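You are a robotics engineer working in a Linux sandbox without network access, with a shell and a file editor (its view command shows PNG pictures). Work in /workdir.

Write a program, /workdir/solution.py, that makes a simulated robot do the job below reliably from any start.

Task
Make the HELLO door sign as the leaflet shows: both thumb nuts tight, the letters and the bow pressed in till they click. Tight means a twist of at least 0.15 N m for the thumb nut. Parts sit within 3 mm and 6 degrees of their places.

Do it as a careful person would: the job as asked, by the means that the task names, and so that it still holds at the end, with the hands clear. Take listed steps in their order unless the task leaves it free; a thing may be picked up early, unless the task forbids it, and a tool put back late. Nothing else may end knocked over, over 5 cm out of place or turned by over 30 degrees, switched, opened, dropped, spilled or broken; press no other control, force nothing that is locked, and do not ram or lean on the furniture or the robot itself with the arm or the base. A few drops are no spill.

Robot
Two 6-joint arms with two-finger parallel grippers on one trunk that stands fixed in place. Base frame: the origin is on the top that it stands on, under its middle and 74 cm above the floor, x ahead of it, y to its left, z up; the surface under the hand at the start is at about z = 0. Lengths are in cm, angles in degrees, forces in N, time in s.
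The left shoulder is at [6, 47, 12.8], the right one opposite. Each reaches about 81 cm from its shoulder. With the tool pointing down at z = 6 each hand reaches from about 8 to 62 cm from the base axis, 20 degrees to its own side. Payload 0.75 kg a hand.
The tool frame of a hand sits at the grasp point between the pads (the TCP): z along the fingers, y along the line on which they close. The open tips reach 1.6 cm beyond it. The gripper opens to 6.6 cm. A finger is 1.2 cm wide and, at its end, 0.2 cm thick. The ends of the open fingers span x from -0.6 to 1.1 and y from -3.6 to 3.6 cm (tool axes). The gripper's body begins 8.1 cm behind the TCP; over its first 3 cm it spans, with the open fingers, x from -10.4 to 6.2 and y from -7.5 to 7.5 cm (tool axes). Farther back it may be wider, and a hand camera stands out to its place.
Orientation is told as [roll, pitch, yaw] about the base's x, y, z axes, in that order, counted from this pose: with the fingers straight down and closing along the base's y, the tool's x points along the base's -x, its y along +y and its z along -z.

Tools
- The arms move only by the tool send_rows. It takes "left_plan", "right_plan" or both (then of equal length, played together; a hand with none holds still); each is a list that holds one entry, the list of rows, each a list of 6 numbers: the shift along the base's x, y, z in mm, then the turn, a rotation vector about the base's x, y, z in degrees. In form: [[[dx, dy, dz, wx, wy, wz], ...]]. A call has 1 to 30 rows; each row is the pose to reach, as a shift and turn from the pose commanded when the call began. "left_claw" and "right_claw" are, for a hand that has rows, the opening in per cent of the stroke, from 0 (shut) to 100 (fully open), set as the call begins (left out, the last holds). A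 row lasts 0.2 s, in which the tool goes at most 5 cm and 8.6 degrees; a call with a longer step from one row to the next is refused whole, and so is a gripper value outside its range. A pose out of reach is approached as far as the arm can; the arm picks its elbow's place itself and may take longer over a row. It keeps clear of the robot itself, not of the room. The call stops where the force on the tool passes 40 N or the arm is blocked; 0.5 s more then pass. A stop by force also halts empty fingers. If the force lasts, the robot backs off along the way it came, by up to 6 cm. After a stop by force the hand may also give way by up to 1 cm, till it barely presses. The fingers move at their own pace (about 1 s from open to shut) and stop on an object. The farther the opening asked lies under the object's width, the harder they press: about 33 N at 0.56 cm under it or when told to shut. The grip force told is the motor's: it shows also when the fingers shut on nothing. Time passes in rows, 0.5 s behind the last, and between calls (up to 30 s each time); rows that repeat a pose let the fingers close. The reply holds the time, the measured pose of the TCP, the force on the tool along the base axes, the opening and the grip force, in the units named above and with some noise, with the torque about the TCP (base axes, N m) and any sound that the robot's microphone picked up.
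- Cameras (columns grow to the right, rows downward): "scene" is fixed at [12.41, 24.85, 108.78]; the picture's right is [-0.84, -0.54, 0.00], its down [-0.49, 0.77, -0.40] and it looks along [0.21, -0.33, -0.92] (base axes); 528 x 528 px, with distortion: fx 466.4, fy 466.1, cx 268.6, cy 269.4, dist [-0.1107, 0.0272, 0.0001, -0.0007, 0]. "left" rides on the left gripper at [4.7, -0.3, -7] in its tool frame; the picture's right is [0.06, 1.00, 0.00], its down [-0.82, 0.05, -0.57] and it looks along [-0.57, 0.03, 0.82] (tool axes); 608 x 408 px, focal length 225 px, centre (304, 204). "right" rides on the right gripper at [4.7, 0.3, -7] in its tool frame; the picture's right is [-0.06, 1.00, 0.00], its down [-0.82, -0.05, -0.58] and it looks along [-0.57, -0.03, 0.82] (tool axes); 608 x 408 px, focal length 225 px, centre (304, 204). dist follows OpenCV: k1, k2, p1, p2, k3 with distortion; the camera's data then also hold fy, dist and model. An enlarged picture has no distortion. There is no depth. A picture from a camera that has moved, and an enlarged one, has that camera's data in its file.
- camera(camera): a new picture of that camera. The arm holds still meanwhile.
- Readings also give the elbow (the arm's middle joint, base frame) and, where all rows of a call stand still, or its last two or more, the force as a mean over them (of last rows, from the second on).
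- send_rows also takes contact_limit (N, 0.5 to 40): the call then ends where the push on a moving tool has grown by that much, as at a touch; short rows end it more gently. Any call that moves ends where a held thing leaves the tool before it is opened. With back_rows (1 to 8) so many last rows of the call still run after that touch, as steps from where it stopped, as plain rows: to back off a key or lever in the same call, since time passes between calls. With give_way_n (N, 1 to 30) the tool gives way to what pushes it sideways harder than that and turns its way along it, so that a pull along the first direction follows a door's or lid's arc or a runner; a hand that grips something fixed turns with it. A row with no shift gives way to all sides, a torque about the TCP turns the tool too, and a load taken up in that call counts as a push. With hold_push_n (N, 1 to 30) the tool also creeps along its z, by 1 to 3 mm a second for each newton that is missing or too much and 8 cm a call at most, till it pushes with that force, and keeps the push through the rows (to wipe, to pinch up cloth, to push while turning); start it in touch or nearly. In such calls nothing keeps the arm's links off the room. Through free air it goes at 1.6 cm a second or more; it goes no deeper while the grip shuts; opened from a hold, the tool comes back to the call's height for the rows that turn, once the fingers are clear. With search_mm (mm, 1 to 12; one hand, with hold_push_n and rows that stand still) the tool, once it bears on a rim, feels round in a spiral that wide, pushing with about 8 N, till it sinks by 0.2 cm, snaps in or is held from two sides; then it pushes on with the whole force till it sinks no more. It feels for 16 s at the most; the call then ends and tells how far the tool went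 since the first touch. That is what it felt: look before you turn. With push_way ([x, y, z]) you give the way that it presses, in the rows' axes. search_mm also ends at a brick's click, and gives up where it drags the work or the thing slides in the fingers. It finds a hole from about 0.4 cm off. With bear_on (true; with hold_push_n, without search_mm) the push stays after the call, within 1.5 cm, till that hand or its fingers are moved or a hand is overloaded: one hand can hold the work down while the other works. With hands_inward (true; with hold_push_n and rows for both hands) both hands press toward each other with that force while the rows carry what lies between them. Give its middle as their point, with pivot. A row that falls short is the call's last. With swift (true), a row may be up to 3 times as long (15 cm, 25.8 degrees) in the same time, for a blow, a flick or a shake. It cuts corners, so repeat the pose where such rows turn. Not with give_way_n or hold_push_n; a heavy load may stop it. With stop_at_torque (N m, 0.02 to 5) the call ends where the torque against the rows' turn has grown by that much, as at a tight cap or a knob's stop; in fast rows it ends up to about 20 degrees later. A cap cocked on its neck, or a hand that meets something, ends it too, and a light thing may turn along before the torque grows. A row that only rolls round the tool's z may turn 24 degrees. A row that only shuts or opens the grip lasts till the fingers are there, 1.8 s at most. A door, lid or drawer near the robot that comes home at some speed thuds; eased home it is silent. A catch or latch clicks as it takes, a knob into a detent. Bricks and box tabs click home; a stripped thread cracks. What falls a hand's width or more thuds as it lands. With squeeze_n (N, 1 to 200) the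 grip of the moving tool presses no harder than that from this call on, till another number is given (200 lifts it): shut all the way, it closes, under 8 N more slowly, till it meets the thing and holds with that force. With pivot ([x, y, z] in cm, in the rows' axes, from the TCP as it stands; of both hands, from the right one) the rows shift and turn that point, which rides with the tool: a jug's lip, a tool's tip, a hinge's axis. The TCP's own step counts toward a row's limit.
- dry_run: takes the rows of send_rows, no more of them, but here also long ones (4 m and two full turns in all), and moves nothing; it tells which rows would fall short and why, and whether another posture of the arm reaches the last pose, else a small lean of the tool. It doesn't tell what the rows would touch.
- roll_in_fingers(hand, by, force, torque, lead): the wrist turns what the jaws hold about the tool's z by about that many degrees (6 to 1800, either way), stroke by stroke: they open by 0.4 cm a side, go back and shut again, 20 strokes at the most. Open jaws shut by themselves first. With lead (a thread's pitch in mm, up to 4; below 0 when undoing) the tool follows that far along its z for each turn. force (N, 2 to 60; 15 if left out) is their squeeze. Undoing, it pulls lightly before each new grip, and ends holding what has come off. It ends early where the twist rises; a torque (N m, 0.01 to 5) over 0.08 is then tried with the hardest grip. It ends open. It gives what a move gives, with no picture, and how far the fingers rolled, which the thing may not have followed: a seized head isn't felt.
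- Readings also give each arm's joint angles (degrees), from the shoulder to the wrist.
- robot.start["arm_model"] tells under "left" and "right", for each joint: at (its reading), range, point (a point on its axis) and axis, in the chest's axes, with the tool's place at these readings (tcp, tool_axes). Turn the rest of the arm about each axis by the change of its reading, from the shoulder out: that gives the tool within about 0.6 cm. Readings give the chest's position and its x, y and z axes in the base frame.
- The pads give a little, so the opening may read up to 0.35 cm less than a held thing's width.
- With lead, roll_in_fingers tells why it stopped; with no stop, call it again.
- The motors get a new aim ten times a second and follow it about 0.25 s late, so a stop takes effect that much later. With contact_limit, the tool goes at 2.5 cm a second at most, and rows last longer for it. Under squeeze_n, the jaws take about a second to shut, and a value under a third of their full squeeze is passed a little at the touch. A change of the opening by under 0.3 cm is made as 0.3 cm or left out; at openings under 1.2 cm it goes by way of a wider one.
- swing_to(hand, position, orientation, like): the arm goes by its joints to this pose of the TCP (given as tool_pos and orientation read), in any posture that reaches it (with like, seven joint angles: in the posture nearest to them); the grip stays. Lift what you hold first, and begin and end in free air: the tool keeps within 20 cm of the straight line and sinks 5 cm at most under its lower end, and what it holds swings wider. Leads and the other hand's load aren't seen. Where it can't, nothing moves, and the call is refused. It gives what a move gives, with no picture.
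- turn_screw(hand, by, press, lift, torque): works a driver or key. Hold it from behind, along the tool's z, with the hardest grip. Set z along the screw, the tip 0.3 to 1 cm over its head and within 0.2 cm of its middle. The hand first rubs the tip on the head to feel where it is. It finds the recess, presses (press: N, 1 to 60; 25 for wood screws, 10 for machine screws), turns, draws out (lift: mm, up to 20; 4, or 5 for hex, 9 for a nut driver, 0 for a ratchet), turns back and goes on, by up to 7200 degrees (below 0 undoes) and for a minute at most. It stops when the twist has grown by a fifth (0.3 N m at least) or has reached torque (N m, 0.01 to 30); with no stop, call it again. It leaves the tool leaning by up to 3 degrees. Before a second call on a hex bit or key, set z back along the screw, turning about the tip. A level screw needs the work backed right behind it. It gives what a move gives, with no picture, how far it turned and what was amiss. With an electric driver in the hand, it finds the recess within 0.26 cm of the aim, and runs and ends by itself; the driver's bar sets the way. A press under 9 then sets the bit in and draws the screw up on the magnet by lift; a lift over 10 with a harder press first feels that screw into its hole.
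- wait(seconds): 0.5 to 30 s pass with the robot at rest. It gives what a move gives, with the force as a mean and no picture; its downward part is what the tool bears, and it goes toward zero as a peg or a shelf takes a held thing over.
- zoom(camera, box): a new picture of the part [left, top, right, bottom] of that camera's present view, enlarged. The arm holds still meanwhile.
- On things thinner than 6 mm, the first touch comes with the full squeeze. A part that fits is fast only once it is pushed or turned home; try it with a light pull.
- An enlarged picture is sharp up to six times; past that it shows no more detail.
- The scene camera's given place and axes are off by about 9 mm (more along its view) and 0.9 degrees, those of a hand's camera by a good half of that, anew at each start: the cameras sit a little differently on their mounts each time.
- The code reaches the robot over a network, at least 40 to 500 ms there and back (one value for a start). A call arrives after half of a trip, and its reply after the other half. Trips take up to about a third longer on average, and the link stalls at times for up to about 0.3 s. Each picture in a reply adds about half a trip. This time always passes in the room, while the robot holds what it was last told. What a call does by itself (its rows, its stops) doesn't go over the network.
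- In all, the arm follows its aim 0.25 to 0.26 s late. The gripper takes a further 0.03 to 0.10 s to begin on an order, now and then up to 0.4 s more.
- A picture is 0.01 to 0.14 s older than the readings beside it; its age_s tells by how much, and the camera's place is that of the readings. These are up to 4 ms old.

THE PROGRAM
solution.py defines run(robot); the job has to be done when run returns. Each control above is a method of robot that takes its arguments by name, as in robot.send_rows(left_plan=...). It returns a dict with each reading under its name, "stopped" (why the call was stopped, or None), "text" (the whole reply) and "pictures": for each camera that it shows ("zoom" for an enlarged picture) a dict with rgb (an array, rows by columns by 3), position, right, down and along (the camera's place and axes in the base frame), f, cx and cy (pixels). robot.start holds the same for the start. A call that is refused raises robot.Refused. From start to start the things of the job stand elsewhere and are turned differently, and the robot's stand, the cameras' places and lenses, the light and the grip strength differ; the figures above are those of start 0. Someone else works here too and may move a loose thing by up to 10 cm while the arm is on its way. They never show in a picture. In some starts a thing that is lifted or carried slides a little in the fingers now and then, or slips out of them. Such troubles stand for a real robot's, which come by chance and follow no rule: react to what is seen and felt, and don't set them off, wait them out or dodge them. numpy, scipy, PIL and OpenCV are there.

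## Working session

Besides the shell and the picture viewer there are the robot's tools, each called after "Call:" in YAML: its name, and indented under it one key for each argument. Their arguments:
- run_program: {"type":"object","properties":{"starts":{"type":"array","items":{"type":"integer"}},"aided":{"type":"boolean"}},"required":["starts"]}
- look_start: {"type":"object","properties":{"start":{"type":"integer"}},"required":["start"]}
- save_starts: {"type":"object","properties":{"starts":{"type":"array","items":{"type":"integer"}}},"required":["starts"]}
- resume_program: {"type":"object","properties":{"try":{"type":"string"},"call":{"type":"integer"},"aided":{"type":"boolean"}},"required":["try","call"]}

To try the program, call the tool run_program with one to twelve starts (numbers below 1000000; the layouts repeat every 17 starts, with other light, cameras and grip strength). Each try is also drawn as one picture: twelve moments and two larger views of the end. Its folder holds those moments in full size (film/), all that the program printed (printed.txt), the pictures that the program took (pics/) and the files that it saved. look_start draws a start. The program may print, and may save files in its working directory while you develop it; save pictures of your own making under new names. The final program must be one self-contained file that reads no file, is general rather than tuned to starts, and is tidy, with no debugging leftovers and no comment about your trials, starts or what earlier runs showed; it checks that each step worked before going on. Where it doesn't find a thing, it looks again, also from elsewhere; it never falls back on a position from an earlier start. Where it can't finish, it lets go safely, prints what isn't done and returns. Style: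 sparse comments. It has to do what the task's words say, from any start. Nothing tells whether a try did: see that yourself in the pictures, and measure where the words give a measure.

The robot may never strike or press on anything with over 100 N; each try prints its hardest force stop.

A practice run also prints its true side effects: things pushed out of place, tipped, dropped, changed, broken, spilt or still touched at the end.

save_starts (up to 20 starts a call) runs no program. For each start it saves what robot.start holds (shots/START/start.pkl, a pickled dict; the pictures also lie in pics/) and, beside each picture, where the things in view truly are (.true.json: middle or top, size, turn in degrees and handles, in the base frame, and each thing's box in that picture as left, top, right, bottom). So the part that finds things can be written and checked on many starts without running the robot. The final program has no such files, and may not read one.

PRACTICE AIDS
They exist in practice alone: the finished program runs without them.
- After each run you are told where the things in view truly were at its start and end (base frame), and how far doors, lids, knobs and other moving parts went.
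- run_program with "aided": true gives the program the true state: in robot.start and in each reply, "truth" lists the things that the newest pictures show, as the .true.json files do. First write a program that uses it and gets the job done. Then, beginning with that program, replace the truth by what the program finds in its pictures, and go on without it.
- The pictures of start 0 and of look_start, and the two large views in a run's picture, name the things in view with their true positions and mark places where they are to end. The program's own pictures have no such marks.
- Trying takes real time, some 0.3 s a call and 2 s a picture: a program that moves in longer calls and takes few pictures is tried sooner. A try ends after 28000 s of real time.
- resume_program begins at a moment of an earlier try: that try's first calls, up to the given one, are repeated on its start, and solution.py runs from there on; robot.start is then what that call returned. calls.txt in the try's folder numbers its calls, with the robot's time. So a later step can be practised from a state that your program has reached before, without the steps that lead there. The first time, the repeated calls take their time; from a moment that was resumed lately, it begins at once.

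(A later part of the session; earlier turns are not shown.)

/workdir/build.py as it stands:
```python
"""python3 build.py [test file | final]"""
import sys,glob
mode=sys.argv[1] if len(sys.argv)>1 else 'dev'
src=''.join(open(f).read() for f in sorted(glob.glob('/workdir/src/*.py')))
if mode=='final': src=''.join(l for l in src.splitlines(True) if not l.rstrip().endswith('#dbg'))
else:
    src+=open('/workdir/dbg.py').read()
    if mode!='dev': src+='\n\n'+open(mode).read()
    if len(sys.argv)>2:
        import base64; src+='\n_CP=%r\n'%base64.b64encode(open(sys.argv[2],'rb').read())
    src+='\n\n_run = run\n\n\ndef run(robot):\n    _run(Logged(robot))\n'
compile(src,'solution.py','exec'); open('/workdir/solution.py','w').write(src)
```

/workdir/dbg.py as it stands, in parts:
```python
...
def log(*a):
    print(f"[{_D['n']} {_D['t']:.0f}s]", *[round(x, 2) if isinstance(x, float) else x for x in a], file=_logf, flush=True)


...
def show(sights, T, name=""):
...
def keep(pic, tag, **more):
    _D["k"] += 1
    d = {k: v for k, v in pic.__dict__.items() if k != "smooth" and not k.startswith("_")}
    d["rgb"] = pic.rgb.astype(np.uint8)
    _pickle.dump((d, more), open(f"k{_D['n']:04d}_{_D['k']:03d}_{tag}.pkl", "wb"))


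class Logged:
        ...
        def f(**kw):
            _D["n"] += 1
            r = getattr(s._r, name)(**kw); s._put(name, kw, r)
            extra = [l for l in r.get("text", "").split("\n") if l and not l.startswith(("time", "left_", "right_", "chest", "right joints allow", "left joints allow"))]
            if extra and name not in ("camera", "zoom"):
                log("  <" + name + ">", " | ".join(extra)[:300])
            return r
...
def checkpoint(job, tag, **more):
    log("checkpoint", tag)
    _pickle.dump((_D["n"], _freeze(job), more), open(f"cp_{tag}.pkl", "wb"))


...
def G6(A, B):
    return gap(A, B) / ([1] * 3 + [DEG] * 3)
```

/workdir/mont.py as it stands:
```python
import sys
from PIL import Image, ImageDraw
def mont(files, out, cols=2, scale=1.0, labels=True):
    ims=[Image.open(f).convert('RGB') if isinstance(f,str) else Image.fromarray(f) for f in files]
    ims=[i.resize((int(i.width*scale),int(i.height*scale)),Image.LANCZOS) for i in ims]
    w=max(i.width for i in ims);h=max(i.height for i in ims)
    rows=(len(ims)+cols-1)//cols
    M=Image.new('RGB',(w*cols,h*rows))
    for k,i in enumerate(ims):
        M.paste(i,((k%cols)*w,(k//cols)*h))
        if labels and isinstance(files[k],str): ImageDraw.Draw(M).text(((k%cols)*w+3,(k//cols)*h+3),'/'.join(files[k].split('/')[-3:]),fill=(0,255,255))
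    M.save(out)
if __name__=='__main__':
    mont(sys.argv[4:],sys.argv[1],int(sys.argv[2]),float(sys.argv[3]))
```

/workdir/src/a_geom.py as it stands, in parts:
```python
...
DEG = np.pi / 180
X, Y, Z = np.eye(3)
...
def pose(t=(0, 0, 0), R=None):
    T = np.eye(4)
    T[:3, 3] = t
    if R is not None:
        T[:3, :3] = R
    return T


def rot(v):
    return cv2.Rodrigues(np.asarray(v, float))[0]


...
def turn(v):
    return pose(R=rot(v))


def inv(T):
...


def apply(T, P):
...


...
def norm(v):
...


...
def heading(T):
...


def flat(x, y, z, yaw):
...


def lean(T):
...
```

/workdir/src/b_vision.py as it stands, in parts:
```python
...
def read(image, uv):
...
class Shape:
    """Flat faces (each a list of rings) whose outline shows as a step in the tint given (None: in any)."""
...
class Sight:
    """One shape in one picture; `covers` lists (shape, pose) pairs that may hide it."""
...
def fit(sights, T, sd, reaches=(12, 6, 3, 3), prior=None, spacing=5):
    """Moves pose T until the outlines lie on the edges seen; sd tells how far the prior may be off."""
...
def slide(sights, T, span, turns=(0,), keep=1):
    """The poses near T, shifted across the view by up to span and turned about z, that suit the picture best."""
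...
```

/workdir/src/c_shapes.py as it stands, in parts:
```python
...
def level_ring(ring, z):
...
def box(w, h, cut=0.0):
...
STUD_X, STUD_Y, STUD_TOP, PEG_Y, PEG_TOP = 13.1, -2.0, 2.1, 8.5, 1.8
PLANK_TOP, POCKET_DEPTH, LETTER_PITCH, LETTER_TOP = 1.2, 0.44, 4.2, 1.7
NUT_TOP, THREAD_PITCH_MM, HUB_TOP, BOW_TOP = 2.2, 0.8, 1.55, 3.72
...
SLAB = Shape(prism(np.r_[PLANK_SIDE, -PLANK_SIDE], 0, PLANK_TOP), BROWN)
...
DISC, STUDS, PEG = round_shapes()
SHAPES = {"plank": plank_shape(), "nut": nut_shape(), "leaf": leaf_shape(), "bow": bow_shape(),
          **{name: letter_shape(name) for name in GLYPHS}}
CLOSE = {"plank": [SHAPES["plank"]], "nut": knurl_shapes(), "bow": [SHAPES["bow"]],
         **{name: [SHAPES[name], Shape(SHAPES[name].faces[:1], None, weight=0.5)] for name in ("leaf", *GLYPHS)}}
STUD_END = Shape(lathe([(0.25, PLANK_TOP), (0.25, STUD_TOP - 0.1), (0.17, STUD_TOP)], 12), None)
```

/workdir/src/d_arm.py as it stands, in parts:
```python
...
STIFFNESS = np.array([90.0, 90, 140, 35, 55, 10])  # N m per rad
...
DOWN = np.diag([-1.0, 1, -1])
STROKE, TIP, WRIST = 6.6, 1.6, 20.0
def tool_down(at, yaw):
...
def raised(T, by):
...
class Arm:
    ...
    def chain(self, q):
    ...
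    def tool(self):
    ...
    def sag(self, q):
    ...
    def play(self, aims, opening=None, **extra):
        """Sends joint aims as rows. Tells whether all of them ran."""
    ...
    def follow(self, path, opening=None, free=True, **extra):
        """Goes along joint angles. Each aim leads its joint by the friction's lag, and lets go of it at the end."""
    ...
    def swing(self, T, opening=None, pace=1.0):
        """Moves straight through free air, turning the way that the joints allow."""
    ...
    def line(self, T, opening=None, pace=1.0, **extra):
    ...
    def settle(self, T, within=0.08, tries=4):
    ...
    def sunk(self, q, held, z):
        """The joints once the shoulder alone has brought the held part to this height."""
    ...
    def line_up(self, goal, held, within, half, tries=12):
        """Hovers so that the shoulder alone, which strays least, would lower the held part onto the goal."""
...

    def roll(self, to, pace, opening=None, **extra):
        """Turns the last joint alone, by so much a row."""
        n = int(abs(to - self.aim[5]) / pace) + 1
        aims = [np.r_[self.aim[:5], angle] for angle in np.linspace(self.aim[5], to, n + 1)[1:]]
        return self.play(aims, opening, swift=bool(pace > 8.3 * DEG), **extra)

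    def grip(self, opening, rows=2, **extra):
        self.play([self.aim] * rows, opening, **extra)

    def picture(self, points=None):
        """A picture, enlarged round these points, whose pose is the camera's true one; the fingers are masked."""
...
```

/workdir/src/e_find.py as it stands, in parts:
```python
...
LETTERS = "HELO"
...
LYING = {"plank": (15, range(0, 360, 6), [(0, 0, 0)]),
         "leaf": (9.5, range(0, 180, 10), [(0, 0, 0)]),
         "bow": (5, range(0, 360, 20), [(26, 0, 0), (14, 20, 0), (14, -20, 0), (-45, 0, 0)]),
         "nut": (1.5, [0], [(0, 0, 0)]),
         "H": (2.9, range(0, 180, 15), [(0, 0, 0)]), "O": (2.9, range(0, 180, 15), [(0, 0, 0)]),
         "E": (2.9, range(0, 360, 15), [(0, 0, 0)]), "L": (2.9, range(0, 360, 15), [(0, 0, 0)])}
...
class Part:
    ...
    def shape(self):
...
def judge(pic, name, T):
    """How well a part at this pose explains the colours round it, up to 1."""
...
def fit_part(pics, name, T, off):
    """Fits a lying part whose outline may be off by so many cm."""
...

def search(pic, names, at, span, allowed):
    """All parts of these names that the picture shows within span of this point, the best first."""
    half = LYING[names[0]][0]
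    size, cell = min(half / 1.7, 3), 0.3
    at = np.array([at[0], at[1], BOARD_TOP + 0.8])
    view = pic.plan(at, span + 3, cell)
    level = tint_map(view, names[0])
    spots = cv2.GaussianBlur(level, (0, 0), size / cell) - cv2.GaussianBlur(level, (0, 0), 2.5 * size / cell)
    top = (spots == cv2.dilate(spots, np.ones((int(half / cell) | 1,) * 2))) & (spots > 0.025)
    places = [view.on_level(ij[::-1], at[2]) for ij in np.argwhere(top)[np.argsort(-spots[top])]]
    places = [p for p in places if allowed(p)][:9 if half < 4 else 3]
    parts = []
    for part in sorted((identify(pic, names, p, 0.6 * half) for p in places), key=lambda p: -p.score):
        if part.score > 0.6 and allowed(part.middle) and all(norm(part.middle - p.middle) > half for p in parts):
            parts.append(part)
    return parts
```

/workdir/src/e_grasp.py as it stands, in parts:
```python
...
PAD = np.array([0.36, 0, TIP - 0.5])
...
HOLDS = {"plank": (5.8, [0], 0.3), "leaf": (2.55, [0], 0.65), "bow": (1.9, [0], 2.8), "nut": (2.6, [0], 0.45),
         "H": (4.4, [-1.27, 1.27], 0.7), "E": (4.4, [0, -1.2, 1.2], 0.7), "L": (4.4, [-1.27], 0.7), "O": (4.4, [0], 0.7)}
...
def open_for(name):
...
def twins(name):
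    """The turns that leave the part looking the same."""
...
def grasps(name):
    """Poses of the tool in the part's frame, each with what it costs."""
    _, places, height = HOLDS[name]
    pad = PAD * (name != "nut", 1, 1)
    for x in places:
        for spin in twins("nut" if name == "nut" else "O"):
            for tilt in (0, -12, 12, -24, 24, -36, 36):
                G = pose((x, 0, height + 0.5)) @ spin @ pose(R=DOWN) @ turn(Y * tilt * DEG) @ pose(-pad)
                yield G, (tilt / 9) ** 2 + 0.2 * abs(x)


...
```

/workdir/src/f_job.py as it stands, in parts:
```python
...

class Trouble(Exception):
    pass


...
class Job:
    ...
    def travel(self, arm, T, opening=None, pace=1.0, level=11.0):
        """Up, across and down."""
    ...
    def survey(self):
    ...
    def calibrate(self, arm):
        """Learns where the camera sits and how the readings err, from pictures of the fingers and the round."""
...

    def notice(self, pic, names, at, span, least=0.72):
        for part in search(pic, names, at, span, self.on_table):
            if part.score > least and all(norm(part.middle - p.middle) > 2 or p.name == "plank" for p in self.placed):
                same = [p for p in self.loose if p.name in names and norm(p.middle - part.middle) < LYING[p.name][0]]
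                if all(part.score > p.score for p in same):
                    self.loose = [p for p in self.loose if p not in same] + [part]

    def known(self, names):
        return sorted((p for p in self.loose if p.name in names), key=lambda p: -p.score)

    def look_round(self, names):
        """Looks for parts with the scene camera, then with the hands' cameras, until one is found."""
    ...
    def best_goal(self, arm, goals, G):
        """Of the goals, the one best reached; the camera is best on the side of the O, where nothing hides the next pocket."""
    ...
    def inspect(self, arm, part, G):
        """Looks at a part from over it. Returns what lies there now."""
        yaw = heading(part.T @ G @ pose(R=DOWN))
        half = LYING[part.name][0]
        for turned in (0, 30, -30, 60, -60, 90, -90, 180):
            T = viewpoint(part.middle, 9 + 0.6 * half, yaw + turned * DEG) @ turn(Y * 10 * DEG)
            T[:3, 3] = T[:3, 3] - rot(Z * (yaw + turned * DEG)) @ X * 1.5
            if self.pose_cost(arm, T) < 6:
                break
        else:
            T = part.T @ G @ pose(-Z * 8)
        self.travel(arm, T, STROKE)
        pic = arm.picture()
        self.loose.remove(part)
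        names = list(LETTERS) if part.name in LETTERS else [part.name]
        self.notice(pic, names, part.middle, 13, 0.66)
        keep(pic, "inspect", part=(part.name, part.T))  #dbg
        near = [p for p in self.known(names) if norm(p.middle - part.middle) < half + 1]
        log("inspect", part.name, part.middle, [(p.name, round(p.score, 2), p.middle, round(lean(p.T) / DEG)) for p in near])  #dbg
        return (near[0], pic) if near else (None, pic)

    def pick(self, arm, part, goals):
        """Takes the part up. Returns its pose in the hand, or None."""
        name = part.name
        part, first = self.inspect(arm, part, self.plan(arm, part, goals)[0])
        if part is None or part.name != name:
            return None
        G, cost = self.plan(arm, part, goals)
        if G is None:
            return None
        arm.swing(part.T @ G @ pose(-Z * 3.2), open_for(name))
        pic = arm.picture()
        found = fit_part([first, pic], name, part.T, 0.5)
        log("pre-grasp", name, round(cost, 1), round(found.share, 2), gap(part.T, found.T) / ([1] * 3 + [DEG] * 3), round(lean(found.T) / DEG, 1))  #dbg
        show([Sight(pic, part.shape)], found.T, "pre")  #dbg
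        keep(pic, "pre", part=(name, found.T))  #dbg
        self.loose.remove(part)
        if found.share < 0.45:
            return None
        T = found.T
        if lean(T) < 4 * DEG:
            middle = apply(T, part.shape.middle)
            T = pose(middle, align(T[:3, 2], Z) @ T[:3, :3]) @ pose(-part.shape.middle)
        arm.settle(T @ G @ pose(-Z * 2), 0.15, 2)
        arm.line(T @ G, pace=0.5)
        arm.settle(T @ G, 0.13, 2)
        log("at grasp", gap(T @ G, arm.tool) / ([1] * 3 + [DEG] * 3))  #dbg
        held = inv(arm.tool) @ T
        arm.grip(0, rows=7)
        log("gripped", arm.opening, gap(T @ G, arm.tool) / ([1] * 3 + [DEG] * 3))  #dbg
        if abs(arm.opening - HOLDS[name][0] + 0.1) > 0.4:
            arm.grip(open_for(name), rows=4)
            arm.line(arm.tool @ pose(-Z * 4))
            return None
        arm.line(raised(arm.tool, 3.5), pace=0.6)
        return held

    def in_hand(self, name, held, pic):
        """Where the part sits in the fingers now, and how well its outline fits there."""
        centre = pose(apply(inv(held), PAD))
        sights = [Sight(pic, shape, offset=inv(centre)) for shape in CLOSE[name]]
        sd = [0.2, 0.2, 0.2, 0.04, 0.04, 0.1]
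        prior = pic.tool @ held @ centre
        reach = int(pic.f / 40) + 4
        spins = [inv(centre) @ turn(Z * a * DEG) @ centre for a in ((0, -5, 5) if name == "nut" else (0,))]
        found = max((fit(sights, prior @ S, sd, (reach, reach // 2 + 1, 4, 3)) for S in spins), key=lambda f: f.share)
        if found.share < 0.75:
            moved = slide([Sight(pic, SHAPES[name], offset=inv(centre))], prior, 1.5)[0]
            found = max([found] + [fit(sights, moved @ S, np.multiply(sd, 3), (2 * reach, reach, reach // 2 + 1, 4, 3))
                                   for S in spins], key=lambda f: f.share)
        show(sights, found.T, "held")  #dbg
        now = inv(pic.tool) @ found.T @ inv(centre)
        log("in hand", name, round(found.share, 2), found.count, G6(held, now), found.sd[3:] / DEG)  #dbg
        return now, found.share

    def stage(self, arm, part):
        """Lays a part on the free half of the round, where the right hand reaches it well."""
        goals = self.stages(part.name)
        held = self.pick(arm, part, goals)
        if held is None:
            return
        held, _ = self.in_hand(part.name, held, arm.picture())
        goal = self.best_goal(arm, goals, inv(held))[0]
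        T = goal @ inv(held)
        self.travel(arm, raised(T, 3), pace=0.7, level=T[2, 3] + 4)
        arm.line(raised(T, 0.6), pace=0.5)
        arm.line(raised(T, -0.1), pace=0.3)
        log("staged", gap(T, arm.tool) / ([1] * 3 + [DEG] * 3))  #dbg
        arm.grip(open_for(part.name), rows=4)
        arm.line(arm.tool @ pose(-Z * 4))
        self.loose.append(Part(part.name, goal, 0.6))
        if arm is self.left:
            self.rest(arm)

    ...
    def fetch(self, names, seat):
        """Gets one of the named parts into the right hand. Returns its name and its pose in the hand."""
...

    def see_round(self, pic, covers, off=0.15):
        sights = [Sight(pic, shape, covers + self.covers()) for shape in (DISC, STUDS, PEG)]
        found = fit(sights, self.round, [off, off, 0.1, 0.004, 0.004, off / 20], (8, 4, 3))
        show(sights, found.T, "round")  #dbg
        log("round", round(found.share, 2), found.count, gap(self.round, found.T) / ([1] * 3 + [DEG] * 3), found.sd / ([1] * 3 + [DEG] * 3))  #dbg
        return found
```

Call:
run_program:
  starts: [2]

```text
start 2: the program ran to its end; ended at 209 s after 128 calls; force stops 0; side effects: ds nut is still touched; picture: runs/015_start2/film.png
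truly, at the start (base frame, cm): sign plank middle [50.5, 20.5, 1.5], turned -90.0 degrees; leaf spray middle [39.5, 21.0, 1.7], turned -86.0 degrees; thumb nut middle [36.0, -34.4, 2.0], turned -151.0 degrees; thumb nut middle [32.8, -42.9, 2.0], turned 10.0 degrees; h-shaped letter middle [28.2, -49.3, 1.8], turned -95.0 degrees; e-shaped letter middle [37.3, -27.8, 1.8], turned 97.0 degrees; l-shaped letter middle [50.7, -51.9, 1.8], turned -113.0 degrees; l-shaped letter middle [18.1, -42.1, 0.9], turned -168.0 degrees; o-shaped letter middle [42.0, -41.6, 1.8], turned 52.0 degrees; yellow bow middle [24.7, 22.6, 2.2], turned 178.0 degrees
truly, at the end (base frame, cm): sign plank middle [35.3, -9.3, 2.7], turned -90.0 degrees; leaf spray middle [39.5, 21.0, 1.7], turned -86.0 degrees; thumb nut middle [35.5, -22.3, 9.9], turned -91.0 degrees; thumb nut middle [32.8, -42.9, 2.0], turned 10.0 degrees; h-shaped letter middle [28.2, -49.3, 1.8], turned -95.0 degrees; e-shaped letter middle [37.3, -27.8, 1.8], turned 97.0 degrees; l-shaped letter middle [50.7, -51.9, 1.8], turned -113.0 degrees; l-shaped letter middle [18.1, -42.1, 0.9], turned -168.0 degrees; o-shaped letter middle [42.0, -41.6, 1.8], turned 52.0 degrees; yellow bow middle [24.7, 22.6, 2.2], turned 178.0 degrees; door round middle [38.2, -9.3, 2.5], turned -90.0 degrees; sign board middle [38.0, -9.0, 1.4], turned -90.0 degrees; door sign leaflet middle [67.5, -17.4, 13.3], turned -88.0 degrees
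```

```bash
cd /workdir && d=runs/015_start2; tail -n +12 $d/log.txt | cut -c1-170; python3 mont.py v/a.png 3 0.8 $(ls $d/o*stud.jpg | head -3) $(ls $d/o*held.jpg | tail -3)
```

```text
[21 40s] known [('plank', 0.92, array([51.82, 18.87,  0.71])), ('leaf', 0.87, array([40.39, 18.99,  2.32])), ('bow', 0.84, array([26.01, 21.6 ,  2.2 ]))]
[24 47s] inspect plank [51.82 18.87  0.71] [('plank', 0.79, array([51.51, 18.82,  1.53]), 0)]
[26 50s] pre-grasp plank 3.7 0.96 [ 0.01 -0.04 -0.02 -0.41 -0.    0.08] 0.1
[28 53s] at grasp [-0.01  0.12 -0.1  -0.22 -0.21 -0.07]
[29 55s] gripped 5.75 [ 0.01  0.07 -0.12 -0.11 -0.12 -0.07]
[31 57s] in hand plank 0.96 450 [ 0.   -0.13  0.    0.06  0.08  0.07] [0.37 0.1  0.05]
[36 67s] staged [-0.05 -0.   -0.08  0.13  0.2   0.11]
[42 82s] inspect plank [31.61 -7.87  2.7 ] []
[45 88s] known [('leaf', 0.87, array([40.39, 18.99,  2.32])), ('plank', 0.88, array([31.07, -8.63,  2.07])), ('bow', 0.85, array([25.32, 21.29,  2.06]))]
[47 91s] inspect plank [31.07 -8.63  2.07] [('plank', 0.87, array([31.54, -7.59,  2.62]), 0)]
[49 93s] pre-grasp plank 0.0 0.96 [ 0.09  0.04  0.01  0.38  0.08 -0.13] 0.7
[51 96s] at grasp [ 0.03 -0.    0.02 -0.07  0.01  0.06]
[52 99s] gripped 5.75 [-0.01  0.04 -0.01  0.23  0.09  0.16]
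[54 100s] in hand plank 0.89 490 [-0.02  0.   -0.04  0.05  0.2  -0.  ] [0.27 0.06 0.05]
[56 103s] in hand plank 0.89 490 [ 0.    0.    0.   -0.02 -0.   -0.01] [0.27 0.06 0.05]
[56 103s] round 0.95 165 [ 0.09  0.02 -0.02  0.06  0.05 -0.11] [0.03 0.02 0.01 0.11 0.11 0.18]
[57 104s] lined [0.01 0.01 0.   0.   0.   0.  ]
[58 106s] down [-0.   -0.05  1.89 -0.26 -0.3  -0.03]
[59 108s] down [-0.05  0.04 -0.05 -0.01  0.04  0.12]
[64 117s] known [('leaf', 0.87, array([40.39, 18.99,  2.32])), ('bow', 0.85, array([25.32, 21.29,  2.06])), ('nut', 0.96, array([ 36.36, -35.79,   1.73])), ('nut', 0.95, 
[66 121s] inspect nut [ 36.36 -35.79   1.73] [('nut', 0.94, array([ 36.26, -35.71,   2.23]), 2)]
[68 123s] pre-grasp nut 0.0 0.93 [-0.08 -0.01  0.15  0.59 -0.56 -0.01] 1.3
[71 127s] at grasp [-0.05 -0.03 -0.02  0.03  0.11 -0.13]
[72 129s] gripped 2.45 [-0.05 -0.04 -0.03  0.02  0.01 -0.13]
[75 136s] checkpoint nut
[76 136s] in hand nut 0.9 331 [-0.04 -0.03 -0.23 -0.16 -0.71 12.69] [0.15 0.1  0.15]
[76 136s] stud 0.83 27 [-0.08 -0.    0.  ]
[78 140s] PECK expected [ 0.07 -0.04  0.9  -0.01  0.06 -0.05] got [ 0.    0.06  0.73  0.03  0.28 -0.04] [ 0.3 -0.6  9.8]
[81 143s] in hand nut 0.89 359 [ 0.01 -0.01  0.   -0.28 -0.25 -0.31] [0.13 0.1  0.12]
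[81 143s] stud 0.95 16 [-0.04  0.13 -0.  ]
[83 147s] PECK expected [-0.12 -0.06  0.9   0.11  0.01  0.02] got [-0.1  -0.07  0.89  0.18  0.17 -0.09] [-1.8 -1.7  0.9]
[86 150s] in hand nut 0.89 337 [-0.07 -0.   -0.14 -0.57 -0.34  3.58] [0.15 0.11 0.14]
[86 150s] stud 0.92 12 [ 0.01  0.09 -0.  ]
[88 154s] PECK expected [-0.    0.16  0.9   0.1   0.29  0.04] got [0.13 0.11 0.92 0.05 0.18 0.14] [-2.  -0.1  5.5]
[91 157s] in hand nut 0.86 344 [-0.11  0.01  0.05  0.7   5.27  1.41] [0.12 0.1  0.13]
[91 157s] stud 0.99 16 [ 0.02  0.1  -0.  ]
[93 160s] PECK expected [ 0.01  0.09  0.9  -0.16  0.22  0.06] got [ 0.2  -0.    0.92 -0.34 -0.03  0.19] [-0.7 -0.3  5.5]
[96 164s] in hand nut 0.86 267 [-0.13  0.04  0.04  2.02  6.09  1.18] [0.15 0.11 0.19]
[96 164s] stud 0.64 43 [0.05 0.06 0.  ]
[99 168s] PECK expected [-0.04  0.12  0.9  -0.06 -0.04  0.16] got [ 0.21 -0.    0.78  0.15 -0.02 -0.01] [3.7 2.1 6.8]
[102 172s] in hand nut 0.78 192 [-0.22  0.1   0.07  4.42 10.12  1.18] [0.24 0.16 0.32]
[102 172s] stud 0.6 60 [-0.05  0.02  0.  ]
[104 175s] PECK expected [ 0.17 -0.22  0.9  -0.15 -0.13  0.28] got [ 0.22 -0.22  0.91  0.14 -0.31 -0.24] [-0.4  0.   4.1]
[107 178s] in hand nut 0.83 132 [-0.04 -0.    0.02  0.25  1.72 -0.36] [0.3  0.24 0.43]
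[107 178s] stud 0.63 61 [-0.11  0.03 -0.  ]
[109 182s] PECK expected [ 0.11 -0.12  0.9   0.02  0.21  0.19] got [ 0.17 -0.16  0.9   0.21  0.26 -0.18] [-3.3 -0.8  4.1]
[112 186s] in hand nut 0.79 129 [-0.06  0.02  0.01  0.92  2.8   0.05] [0.28 0.24 0.38]
[112 186s] stud 0.84 65 [-0.21  0.05 -0.  ]
[116 192s] PECK expected [ 0.01 -0.05  0.9  -0.09 -0.06  0.17] got [ 0.   -0.06  0.63  0.46  0.12  0.06] [-1.  -3.4  8.1]
[119 195s] in hand nut 0.85 123 [ 0.02 -0.03 -0.08 -0.55  0.5   0.3 ] [0.34 0.26 0.49]
[119 195s] stud 0.77 64 [-0.16  0.11 -0.  ]
[121 199s] PECK expected [0.08 0.09 0.9  0.12 0.41 0.2 ] got [0.05 0.13 0.55 0.65 0.86 0.15] [-6.2 -4.4  4.3]
[124 202s] in hand nut 0.85 117 [ 0.02 -0.01 -0.03 -0.4   0.04 -0.36] [0.38 0.3  0.5 ]
[124 202s] stud 0.66 62 [-0.08  0.11 -0.  ]
[126 206s] PECK expected [ 0.01 -0.08  0.9   0.05 -0.04  0.1 ] got [-0.06 -0.01  0.59  0.59  0.21 -0.05] [-0.1 -1.6  5.8]
```

View /workdir/v/a.png

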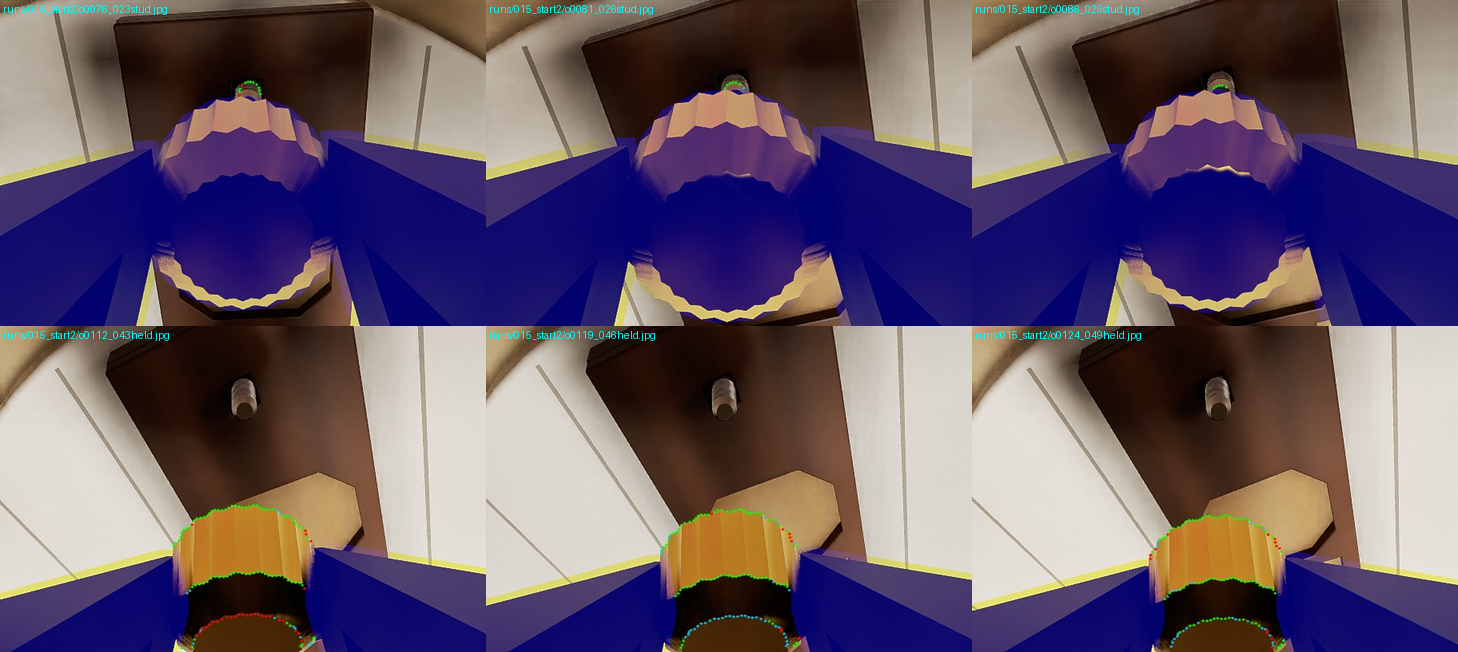

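```bash
cd /workdir
python3 - <<'E'
s=open('src/d_arm.py').read()
s=s.replace('''    def roll(self''','''    def lower(self, held, z):
        q = self.sunk(self.q, held, z)
        return self.follow([self.q + (q - self.q) * s for s in (0.4, 0.7, 1)], free=False)

    def press(self, force):
        """Pushes straight down with so many newtons, each joint bearing its share, and lets up again."""
        rest = self.q - self.sag(self.q)
        strain = -self.chain(self.q)[1][2] / 100 * force / STIFFNESS
        full = strain + np.sign(strain) * np.minimum(self.habits[:6], np.abs(strain))
        done = self.play([rest + full * s for s in (0.3, 0.5, 0.7, 0.85, 1, 1, 1)])
        log("pressed", force, self.force, self.tool[:3, 3])  #dbg
        if done:
            self.play([self.q - self.sag(self.q) + full * s for s in (0.6, 0.3, 0)])

    def roll(self''')
open('src/d_arm.py','w').write(s)

s=open('src/e_grasp.py').read()
s=s.replace('''    pad = PAD * (name != "nut", 1, 1)''','''    pad = PAD * (0.15 if name == "nut" else 1, 1, 1)''')
open('src/e_grasp.py','w').write(s)

s=open('src/f_job.py').read()
s=s.replace('''        self.notice(pic, names, part.middle, 13, 0.66)
''','''        self.notice(pic, names, part.middle, 13, 0.66)
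        found = fit_part([pic], part.name, part.T, 1.2)
        self.remember(Part(part.name, found.T, (judge(pic, part.name, found.T) + found.share) / 2), names, 0.66)
''')
a=s.index("    def notice("); b=s.index("    def known(")
s=s[:a]+'''    def notice(self, pic, names, at, span, least=0.72):
        for part in search(pic, names, at, span, self.on_table):
            self.remember(part, names, least)

    def remember(self, part, names, least):
        if part.score > least and all(norm(part.middle - p.middle) > 2 for p in self.placed if p.name in names):
            same = [p for p in self.loose if p.name in names and norm(p.middle - part.middle) < LYING[p.name][0]]
            if all(part.score > p.score for p in same):
                self.loose = [p for p in self.loose if p not in same] + [part]

'''+s[b:]
a=s.index("    def see_round(")
s=s[:a]+'''    def see_round(self, pic, covers=(), off=0.3):
        """Follows the round, which lies loose, and what is fixed on it."""
        sights = [Sight(pic, shape, list(covers) + self.covers()) for shape in (DISC, STUDS, PEG)]
        found = fit(sights, self.round, [off, off, 0.1, 0.003, 0.003, off / 15], (14, 8, 4, 3))
        show(sights, found.T, "round")  #dbg
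        log("round", round(found.share, 2), found.count, G6(self.round, found.T), found.sd / ([1] * 3 + [DEG] * 3))  #dbg
        if found.share > 0.6:
            now = flat(*found.T[:3, 3], heading(found.T))
            for part in self.placed:
                part.T = now @ inv(self.round) @ part.T
            self.round = now
        return found.share

    def see_mouth(self, name, goal, pic, covers):
        """The goal, set right by what an enlarged picture shows of the stud, the pocket or the peg."""
        sd = np.array([0.15, 0.15, 0.1, 0.002, 0.002, 0.002])
        covers = covers + [(p.shape, p.T) for p in self.placed if p.name != "plank"]
        if name == "nut":
            sights, sd[2] = [Sight(pic, STUD_END, covers, pose(-Z * PLANK_TOP))], 0.02
        elif name in LETTERS:
            sights, sd[3:] = [Sight(pic, SHAPES["plank"], covers, inv(goal) @ self.placed[0].T)], (0.004, 0.004, 0.01)
        else:
            sights, sd[2] = [Sight(pic, shape, covers, inv(goal) @ self.round) for shape in PEG_CLOSE], 0.03
        reach = int(pic.f / 50) + 4
        found = fit(sights, goal, sd, (reach, reach // 2 + 1, 4, 3), spacing=3)
        show(sights, found.T, "mouth")  #dbg
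        log("mouth", round(found.share, 2), found.count, G6(goal, found.T), found.sd / ([1] * 3 + [DEG] * 3))  #dbg
        return found.T if found.share > 0.5 else goal

    def enter(self, name, held, seat):
        """Brings the held part into the mouth of its seat. Returns its goal and its pose in the hand, or None."""
        arm = self.right
        mouth, within, half = ENTRY[name]
        twin = inv(seat()) @ self.best_goal(arm, [seat() @ S for S in twins(name)], inv(held))[0]
        for attempt in range(8):
            aside = pose(-X * (0 if name == "plank" else 3))
            view = raised(seat() @ twin @ inv(held) @ aside, max(mouth + 1.0, 2.4))
            if attempt:
                arm.line(raised(arm.tool, view[2, 3] - arm.tool[2, 3]), pace=0.4, free=False)
                arm.line(view)
            else:
                self.travel(arm, view, pace=0.7, level=view[2, 3] + 2)
            pic = arm.picture()
            if abs(arm.opening - HOLDS[name][0] + 0.1) > 0.4:
                return None
            self.see_round(pic, [(SLAB if name == "plank" else SHAPES[name], pic.tool @ held)])
            goal = seat() @ twin
            if name != "plank":
                pic = arm.picture(np.r_[apply(arm.tool @ held, FRAME[name]), apply(goal, FRAME[name] * (1, 1, 0))])
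            held, share = self.in_hand(name, held, pic)
            keep(pic, "enter", held=held, goal=goal, name=name)  #dbg
            if name != "plank":
                goal = self.see_mouth(name, goal, pic, [(SHAPES[name], pic.tool @ held)])
            astray = within * np.sqrt(max(attempt - 1, 0)) * rot(Z * 2.4 * attempt) @ X
            miss = arm.line_up(raised(goal @ pose(astray), mouth), held, within, half)
            for _ in range(3):
                arm.lower(held, goal[2, 3] + mouth - 0.5)
                depth = goal[2, 3] + mouth - (arm.tool @ held)[2, 3]
                if depth > -0.1:
                    break
            log("PECK", name, attempt, miss / ([1] * 3 + [DEG] * 3), "depth", round(depth, 2), G6(goal, arm.tool @ held), arm.force)  #dbg
            if depth > 0.17:
                return goal, held
        return None

    def let_go(self, name):
        self.right.grip(open_for(name), rows=4)
        self.right.line(self.right.tool @ pose(-Z * 4), pace=0.6, free=False)

    def plank_seat(self):
        return self.round @ pose(Y * STUD_Y)

    def put_plank(self):
        arm = self.right
        _, held = self.fetch(["plank"], lambda name: self.plank_seat())
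        goal, held = self.enter("plank", held, self.plank_seat)
        arm.line(raised(goal @ inv(held), -0.2), pace=0.2, free=False)
        log("down", G6(goal, arm.tool @ held))  #dbg
        self.let_go("plank")
        self.placed.append(Part("plank", goal))

    def put_nut(self, side):
        arm = self.right
        seat = lambda name=None: self.round @ pose((side * STUD_X, STUD_Y, PLANK_TOP))
        _, held = self.fetch(["nut"], seat)
        goal, held = self.enter("nut", held, seat)
        checkpoint(self, f"nut{side}", held=held, goal=goal)  #dbg
        self.screw(goal, held)

    def screw(self, goal, held):
        arm = self.right
        st = lambda t: log(t, apply(inv(goal), arm.tool[:3, 3]), round(lean(arm.tool) / DEG, 1), round(arm.q[5] / DEG), 'F', arm.force, 'tz', round(float(arm.torque @ arm.tool[:3, 2]), 2), arm.opening)
        arm.lower(held, goal[2, 3] + 0.2)
        st("down")
        for k in range(10):
            if k < 6:
                arm.roll(160 * DEG, 20 * DEG); st("turned")
            else:
                if k == 6: checkpoint(self, "near", held=held, goal=goal)
                while arm.aim[5] < 155 * DEG and arm.torque @ arm.tool[:3, 2] > -0.2:
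                    arm.roll(arm.aim[5] + 20 * DEG, 4 * DEG); st(" step")
                if arm.torque @ arm.tool[:3, 2] < -0.2: break
            arm.grip(4.0, rows=1)
            T = tool_down(goal[:3, 3] + Z * (0.75 + TIP), heading(arm.tool @ pose(R=DOWN)))
            arm.settle(T, 0.12, 2)
            arm.roll(-160 * DEG, 24 * DEG); st("back")
            arm.grip(0, rows=4, squeeze_n=15); st("shut")
            if arm.opening < 2: break
        arm.grip(4, rows=3)
        arm.line(raised(arm.tool, 4))
'''
open('src/f_job.py','w').write(s)
s=open('src/e_grasp.py').read()
s=s.replace('''BODY = ''','''# how high over its seat the part enters, how true it has to be there, and its half length
ENTRY = {"plank": (STUD_TOP, 0.07, 13), "nut": (STUD_TOP - PLANK_TOP, 0.04, 0), "leaf": (PEG_TOP, 0.04, 0.7),
         "bow": (1.5, 0.03, 0), **{name: (POCKET_DEPTH, 0.035, 2) for name in LETTERS}}
FRAME = {name: np.r_[level_ring(box(w, h), 0), level_ring(box(w, h), top)] for name, w, h, top in
         [("nut", 3.2, 3.2, NUT_TOP), ("leaf", 7, 5, HUB_TOP), ("bow", 7, 8, BOW_TOP)] + [(n, 5, 6.6, LETTER_TOP) for n in LETTERS]}
BODY = ''')
open('src/e_grasp.py','w').write(s)
s=open('src/c_shapes.py').read()
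s+='''PEG_CLOSE = [PEG, Shape([[level_ring(box(1.35, 1.35) + Y[:2] * PEG_Y, PEG_TOP)]], None)]
'''
open('src/c_shapes.py','w').write(s)
E
cat > x8.py <<'E'
def run(robot):
    j=Job(robot); j.survey()
    j.calibrate(j.right); j.rest(j.right)
    j.calibrate(j.left); j.rest(j.left)
    j.put_plank(); j.rest(j.right)
    checkpoint(j,'planked')
    j.put_nut(1)
    keep(j.right.picture(),'end')
E
python3 build.py x8.py
```

```text
(no output)
```

Call:
run_program:
  starts: [2]

```text
start 2: the program ran to its end; ended at 274 s after 155 calls; force stops 0; side effects: none; picture: runs/016_start2/film.png
truly, at the start (base frame, cm): sign plank middle [50.5, 20.5, 1.5], turned -90.0 degrees; leaf spray middle [39.5, 21.0, 1.7], turned -86.0 degrees; thumb nut middle [36.0, -34.4, 2.0], turned -151.0 degrees; thumb nut middle [32.8, -42.9, 2.0], turned 10.0 degrees; h-shaped letter middle [28.2, -49.3, 1.8], turned -95.0 degrees; e-shaped letter middle [37.3, -27.8, 1.8], turned 97.0 degrees; l-shaped letter middle [50.7, -51.9, 1.8], turned -113.0 degrees; l-shaped letter middle [18.1, -42.1, 0.9], turned -168.0 degrees; o-shaped letter middle [42.0, -41.6, 1.8], turned 52.0 degrees; yellow bow middle [24.7, 22.6, 2.2], turned 178.0 degrees
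truly, at the end (base frame, cm): sign plank middle [35.6, -9.0, 2.7], turned -90.0 degrees; leaf spray middle [39.5, 21.0, 1.7], turned -86.0 degrees; thumb nut middle [36.0, -34.4, 2.0], turned -151.0 degrees; thumb nut middle [35.5, -22.1, 4.4], turned 108.0 degrees; h-shaped letter middle [28.2, -49.3, 1.8], turned -95.0 degrees; e-shaped letter middle [37.3, -27.8, 1.8], turned 97.0 degrees; l-shaped letter middle [50.7, -51.9, 1.8], turned -113.0 degrees; o-shaped letter middle [42.0, -41.6, 1.8], turned 52.0 degrees; yellow bow middle [24.7, 22.6, 2.2], turned 178.0 degrees; door round middle [38.5, -9.0, 2.5], turned -90.0 degrees; sign board middle [38.0, -9.0, 1.4], turned -90.0 degrees; door sign leaflet middle [67.5, -17.4, 13.3], turned -88.0 degrees
```

```bash
cd /workdir && d=runs/016_start2; tail -n +19 $d/log.txt | cut -c1-150; python3 mont.py v/a.png 3 0.8 $(ls $d/o*mouth.jpg | head -2) $(ls $d/pics/*.png | tail -1)
```

```text
[42 83s] inspect plank [31.61 -7.87  2.7 ] [('plank', 0.88, array([31.45, -7.7 ,  2.62]), 0)]
[44 85s] pre-grasp plank 0.0 0.96 [ 0.07  0.03 -0.01  0.07  0.05 -0.14] 0.5
[47 90s] at grasp [-0.05 -0.02  0.26 -0.09  0.22  0.04]
[48 92s] gripped 5.75 [ 0.    0.02  0.25 -0.09  0.22  0.04]
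[53 99s] round 0.96 159 [ 0.11  0.04  0.01  0.04  0.05 -0.15] [0.03 0.02 0.01 0.1  0.1  0.2 ]
[53 99s] in hand plank 0.9 488 [-0.07  0.03  0.01  0.16  0.03 -0.12] [0.26 0.06 0.05]
[59 108s] PECK plank 0 [-0.04 -0.02  0.    0.14  0.09  0.02] depth 0.38 [-0.03  0.02  1.72 -0.37 -0.22 -0.01] [-0.3 -0.4 -0.7]
[60 110s] down [-0.09 -0.02 -0.1   0.09  0.04 -0.16]
[64 119s] checkpoint planked
[65 119s] known [('leaf', 0.87, array([40.39, 18.99,  2.33])), ('bow', 0.84, array([25.98, 21.57,  2.23])), ('nut', 0.95, array([ 33.02, -44.27,   1.7
[67 123s] inspect nut [ 33.02 -44.27   1.73] [('nut', 0.94, array([ 32.93, -44.08,   2.39]), 6)]
[69 125s] pre-grasp nut 0.1 0.94 [-0.07 -0.11 -0.03 -2.58  2.61  0.  ] 4.2
[72 129s] at grasp [ 0.09 -0.07  0.09  0.06  0.27 -0.15]
[73 131s] gripped 2.45 [ 0.09 -0.07  0.07 -0.23  0.3  -0.24]
[78 141s] round 0.98 214 [-0.03  0.04  0.05 -0.01  0.17  0.18] [0.01 0.01 0.02 0.1  0.08 0.06]
[79 141s] in hand nut 0.95 192 [ 0.09 -0.14 -0.19 -2.31 -4.   -3.14] [0.33 0.24 0.28]
[79 141s] mouth 0.79 29 [-0.02 -0.02  0.    0.    0.    0.  ] [0.01 0.01 0.02 0.11 0.11 0.11]
[84 149s] PECK nut 0 [ 0.03  0.01 -0.   -0.06 -0.05  0.03] depth 0.24 [ 0.   -0.03  0.66  0.18  0.12 -0.05] [-3.6 -4.5 -1.8]
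[84 149s] checkpoint nut1
[85 151s] down [ 0.03 -0.07  2.82] 5.0 -53 F [-7.2 -5.   1.3] tz 0.03 2.42
[87 154s] turned [ 0.22 -0.11  2.77] 4.8 159 F [ 2.3 -0.6  2.3] tz -0.04 2.42
[92 162s] back [0.06 0.   2.4 ] 0.1 -159 F [ 1.8  1.  -0.5] tz 0.01 4.03
[93 165s] shut [ 0.03 -0.01  2.4 ] 0.1 -160 F [-1.22 -0.6  -0.79] tz 0.0 2.45
[96 170s] turned [0.02 0.04 2.28] 0.1 159 F [ 1.8 -0.1  0.1] tz -0.08 2.45
[99 175s] back [-0.01  0.    2.32] 0.0 -160 F [-1.8 -1.7 -1.1] tz 0.05 4.05
[100 177s] shut [-0.05 -0.02  2.35] 0.2 -160 F [ 0.82 -0.81 -0.18] tz -0.0 2.5
[103 182s] turned [-0.08 -0.01  2.32] 0.3 159 F [-0.7 -0.6 -0.3] tz -0.1 2.48
[106 187s] back [0.   0.01 2.36] 0.1 -159 F [-2.4 -2.3 -2.4] tz -0.01 3.98
[107 190s] shut [0.02 0.   2.37] 0.1 -160 F [ 1.18  0.12 -0.36] tz -0.01 2.52
[110 195s] turned [-0.06  0.03  2.31] 0.2 159 F [ 0.7  0.5 -0.2] tz -0.07 2.5
[113 200s] back [-0.   -0.01  2.37] 0.1 -159 F [-2.8 -2.1 -1.2] tz -0.03 4.0
[114 202s] shut [ 0.01 -0.01  2.39] 0.1 -160 F [-0.9  -1.19 -0.25] tz 0.02 2.55
[117 207s] turned [-0.02  0.    2.35] 0.1 159 F [-3.6 -2.8 -0.3] tz -0.0 2.55
[120 212s] back [ 0.06 -0.02  2.37] 0.1 -160 F [1.6 1.9 0.9] tz -0.05 4.05
[121 215s] shut [ 0.04 -0.05  2.37] 0.1 -160 F [-0.73 -0.13 -0.1 ] tz -0.04 2.55
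[124 220s] turned [0.04 0.01 2.32] 0.1 159 F [-2.3 -0.9 -2.7] tz -0.05 2.55
[127 225s] back [0.02 0.02 2.37] 0.1 -160 F [0.  1.1 0.3] tz -0.06 4.05
[128 227s] shut [-0.02  0.    2.38] 0.2 -160 F [-1.   -0.66 -0.1 ] tz 0.01 2.55
[128 227s] checkpoint near
[129 229s]  step [-0.02  0.    2.38] 0.2 -140 F [-2.7 -3.5 -0.2] tz -0.01 2.55
[130 231s]  step [-0.03  0.    2.37] 0.1 -120 F [-3.  -1.4 -0.4] tz -0.01 2.55
[131 233s]  step [-0.04  0.    2.36] 0.2 -101 F [-3.2 -2.5 -0.2] tz -0.04 2.55
[132 234s]  step [-0.04  0.    2.36] 0.2 -81 F [-3.7 -2.6  0.3] tz -0.08 2.55
[133 236s]  step [-0.05  0.    2.36] 0.2 -60 F [-0.7  0.2  0.1] tz -0.07 2.55
[134 238s]  step [-0.06  0.01  2.35] 0.2 -41 F [1.  1.1 0. ] tz -0.07 2.55
[135 240s]  step [-0.05  0.02  2.35] 0.2 -21 F [ 0.2 -0.5  0.5] tz 0.01 2.55
[136 242s]  step [-0.04  0.03  2.34] 0.2 0 F [3.7 1.9 2.2] tz -0.03 2.55
[137 243s]  step [-0.03  0.04  2.34] 0.1 20 F [5.2 3.3 1.4] tz -0.01 2.55
[138 245s]  step [-0.    0.03  2.33] 0.1 40 F [1.9 2.6 2.3] tz -0.06 2.55
[139 247s]  step [0.   0.03 2.34] 0.1 60 F [-1.5 -0.6 -0.8] tz -0.1 2.55
[140 249s]  step [0.03 0.03 2.33] 0.1 80 F [-3.  -1.  -0.7] tz -0.09 2.55
[141 251s]  step [0.07 0.02 2.32] 0.0 100 F [1.6 0.9 0.9] tz -0.02 2.55
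[142 252s]  step [0.06 0.03 2.32] 0.1 119 F [ 1.5  2.7 -0.5] tz -0.11 2.55
[143 254s]  step [0.06 0.02 2.31] 0.0 140 F [ 0.8 -0.3  0.1] tz -0.06 2.55
[144 256s]  step [0.06 0.03 2.31] 0.1 159 F [ 0.2  1.3 -0.5] tz -0.07 2.55
[147 261s] back [0.04 0.   2.35] 0.1 -159 F [3.4 2.7 0.4] tz -0.05 4.05
[148 263s] shut [0.04 0.   2.35] 0.1 -160 F [-0.87 -0.39 -0.24] tz -0.04 2.55
[149 265s]  step [0.02 0.03 2.35] 0.1 -140 F [-3.7 -1.6 -0.4] tz -0.07 2.55
[150 266s]  step [-0.02  0.03  2.35] 0.2 -121 F [-2.4 -2.9  0. ] tz -0.11 2.55
[151 269s]  step [-0.05  0.04  2.38] 0.3 -101 F [-2.5 -3.   0.7] tz -0.14 2.5
[152 270s]  step [-0.13 -0.06  2.39] 0.2 -81 F [ 0.  -0.5 -1. ] tz -0.26 2.48
```

```bash
cd /workdir
python3 - <<'E'
s=open('src/f_job.py').read()
a=s.index("        arm.swing(part.T @ G @ pose(-Z * 3.2)"); b=s.index("        self.loose.remove(part)\n        if found.share < 0.45")
s=s[:a]+'''        arm.swing(part.T @ G @ pose(-Z * 3.2), open_for(name))
        pic = arm.picture(apply(part.T, FRAME[name] * 1.25) if name in FRAME else None)
        found = fit_close(pic, name, part.T, [0.25, 0.25, 0.25, 0.07, 0.07, 0.05], [Sight(first, part.shape)] if name != "nut" else [])
        log("pre-grasp", name, round(cost, 1), round(found.share, 2), G6(part.T, found.T), round(lean(found.T) / DEG, 1), apply(found.T, part.shape.middle)[2])  #dbg
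        keep(pic, "pre", part=(name, found.T))  #dbg
'''+s[b:]
s=s.replace("if lean(T) < 4 * DEG:","if lean(T) < 3 * DEG:").replace("arm.settle(T @ G, 0.13, 2)","arm.settle(T @ G, 0.13, 5)").replace("arm.grip(0, rows=7)","arm.grip(0, rows=7, squeeze_n=200)")
a=s.index("    def in_hand("); b=s.index("    def stage(")
s=s[:a]+'''    def in_hand(self, name, held, pic):
        """Where the part sits in the fingers now, and how well its outline fits there."""
        found = fit_close(pic, name, pic.tool @ held, [0.2, 0.2, 0.2, 0.04, 0.04, 0.04])
        now = inv(pic.tool) @ found.T
        log("in hand", name, round(found.share, 2), found.count, G6(held, now), found.sd[3:] / DEG)  #dbg
        return now, found.share

'''+s[b:]
a=s.index("    def screw(")
s=s[:a]+'''    def screw(self, goal, held):
        """Runs a started nut down with the wrist, stroke by stroke. Returns the twist reached."""
        arm = self.right
        arm.lower(held, goal[2, 3] + 0.2)
        for stroke in range(12):
            while arm.aim[5] < SWEEP - 5 * DEG and (arm.twist() > 0.1 or not arm.roll(SWEEP, 8 * DEG, stop_at_torque=0.12)):
                twist = arm.twist()
                log("twist", round(twist, 2), round(arm.q[5] / DEG), arm.opening)  #dbg
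                if twist > TIGHT:
                    arm.roll(arm.q[5] - 0.5 * DEG, 8 * DEG)
                    return twist
                arm.roll(min(arm.aim[5] + 8 * DEG, SWEEP), 4 * DEG)
            arm.grip(4.0, rows=1)
            arm.roll(-SWEEP, 24 * DEG)
            arm.settle(tool_down(goal[:3, 3] + Z * (0.75 + TIP), heading(arm.tool @ pose(R=DOWN))), 0.14, 3)
            arm.grip(0, rows=4, squeeze_n=18)
            log("stroke", stroke, apply(inv(goal), arm.tool[:3, 3]), arm.opening)  #dbg
            if abs(arm.opening - 2.5) > 0.3:
                break
        return 0.0

    def letter_seat(self, slot):
        return self.placed[0].T @ pose(((slot - 2) * LETTER_PITCH, 0, PLANK_TOP - POCKET_DEPTH))

    def put_letter(self, slot):
        arm, name = self.right, "HELLO"[slot]
        seat = lambda name=None: self.letter_seat(slot)
        _, held = self.fetch([name], seat)
        goal, held = self.enter(name, held, seat)
        checkpoint(self, f"letter{slot}", held=held, goal=goal)  #dbg
        for force in (6, 12, 18, 24, 30):
            arm.heard = ""
            arm.press(force)
            log("after", G6(goal, arm.tool @ held), (arm.tool @ pose(Z * TIP))[2, 3] - goal[2, 3] - POCKET_DEPTH)
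            if "click" in arm.heard:
                break
        self.let_go(name)
        self.placed.append(Part(name, goal))
        keep(arm.picture(apply(goal, FRAME[name])), "set", goal=goal, name=name)
'''
s=s.replace('''        self.screw(goal, held)
''','''        twist = self.screw(goal, held)
        self.let_go("nut")
        self.placed.append(Part("nut", goal))
''')
s=s.replace("class Trouble(","SWEEP, TIGHT = 160 * DEG, 0.26\n\n\nclass Trouble(")
open('src/f_job.py','w').write(s)

s=open('src/d_arm.py').read()
s=s.replace('''    def grip(self''','''    def twist(self):
        """The torque (N m) with which the hand turns what it holds clockwise."""
        return float(-self.torque @ self.tool[:3, 2])

    def grip(self''')
open('src/d_arm.py','w').write(s)

s=open('src/e_find.py').read()
s=s.replace('''def search(''','''def fit_close(pic, name, T, sd, more=()):
    """Fits a part that is seen from close by; where it has slipped from T, looks round there."""
    centre = pose(SHAPES[name].middle)
    sights = [Sight(pic, shape) for shape in CLOSE[name]] + list(more)
    for sight in sights:
        sight.offset = inv(centre)
    reach, sd = int(pic.f / 40) + 4, np.array(sd)
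    spins = [turn(Z * a * DEG) for a in ((0, -5, 5) if name == "nut" else (0,))]
    found = max((fit(sights, T @ centre @ S, sd, (reach, reach // 2 + 1, 4, 3)) for S in spins), key=lambda f: f.share)
    if found.share < 0.8:
        moved = slide([Sight(pic, SHAPES[name], offset=inv(centre))], T @ centre, 1.5)[0]
        found = max([found] + [fit(sights, moved @ S, 3 * sd, (2 * reach, reach, reach // 2 + 1, 4, 3)) for S in spins],
                    key=lambda f: f.share)
    show([s for s in sights if s.pic is pic], found.T, name)  #dbg
    found.T = found.T @ inv(centre)
    return found


def search(''')
open('src/e_find.py','w').write(s)
E
cat > x8.py <<'E'
def run(robot):
    j=Job(robot); j.survey()
    j.calibrate(j.right); j.rest(j.right)
    j.calibrate(j.left); j.rest(j.left)
    j.put_plank(); j.rest(j.right)
    j.put_nut(1); j.put_nut(-1)
    checkpoint(j,'nutted')
    for k in range(5): j.put_letter(k)
    checkpoint(j,'lettered')
E
python3 build.py x8.py
```

```text
(no output)
```

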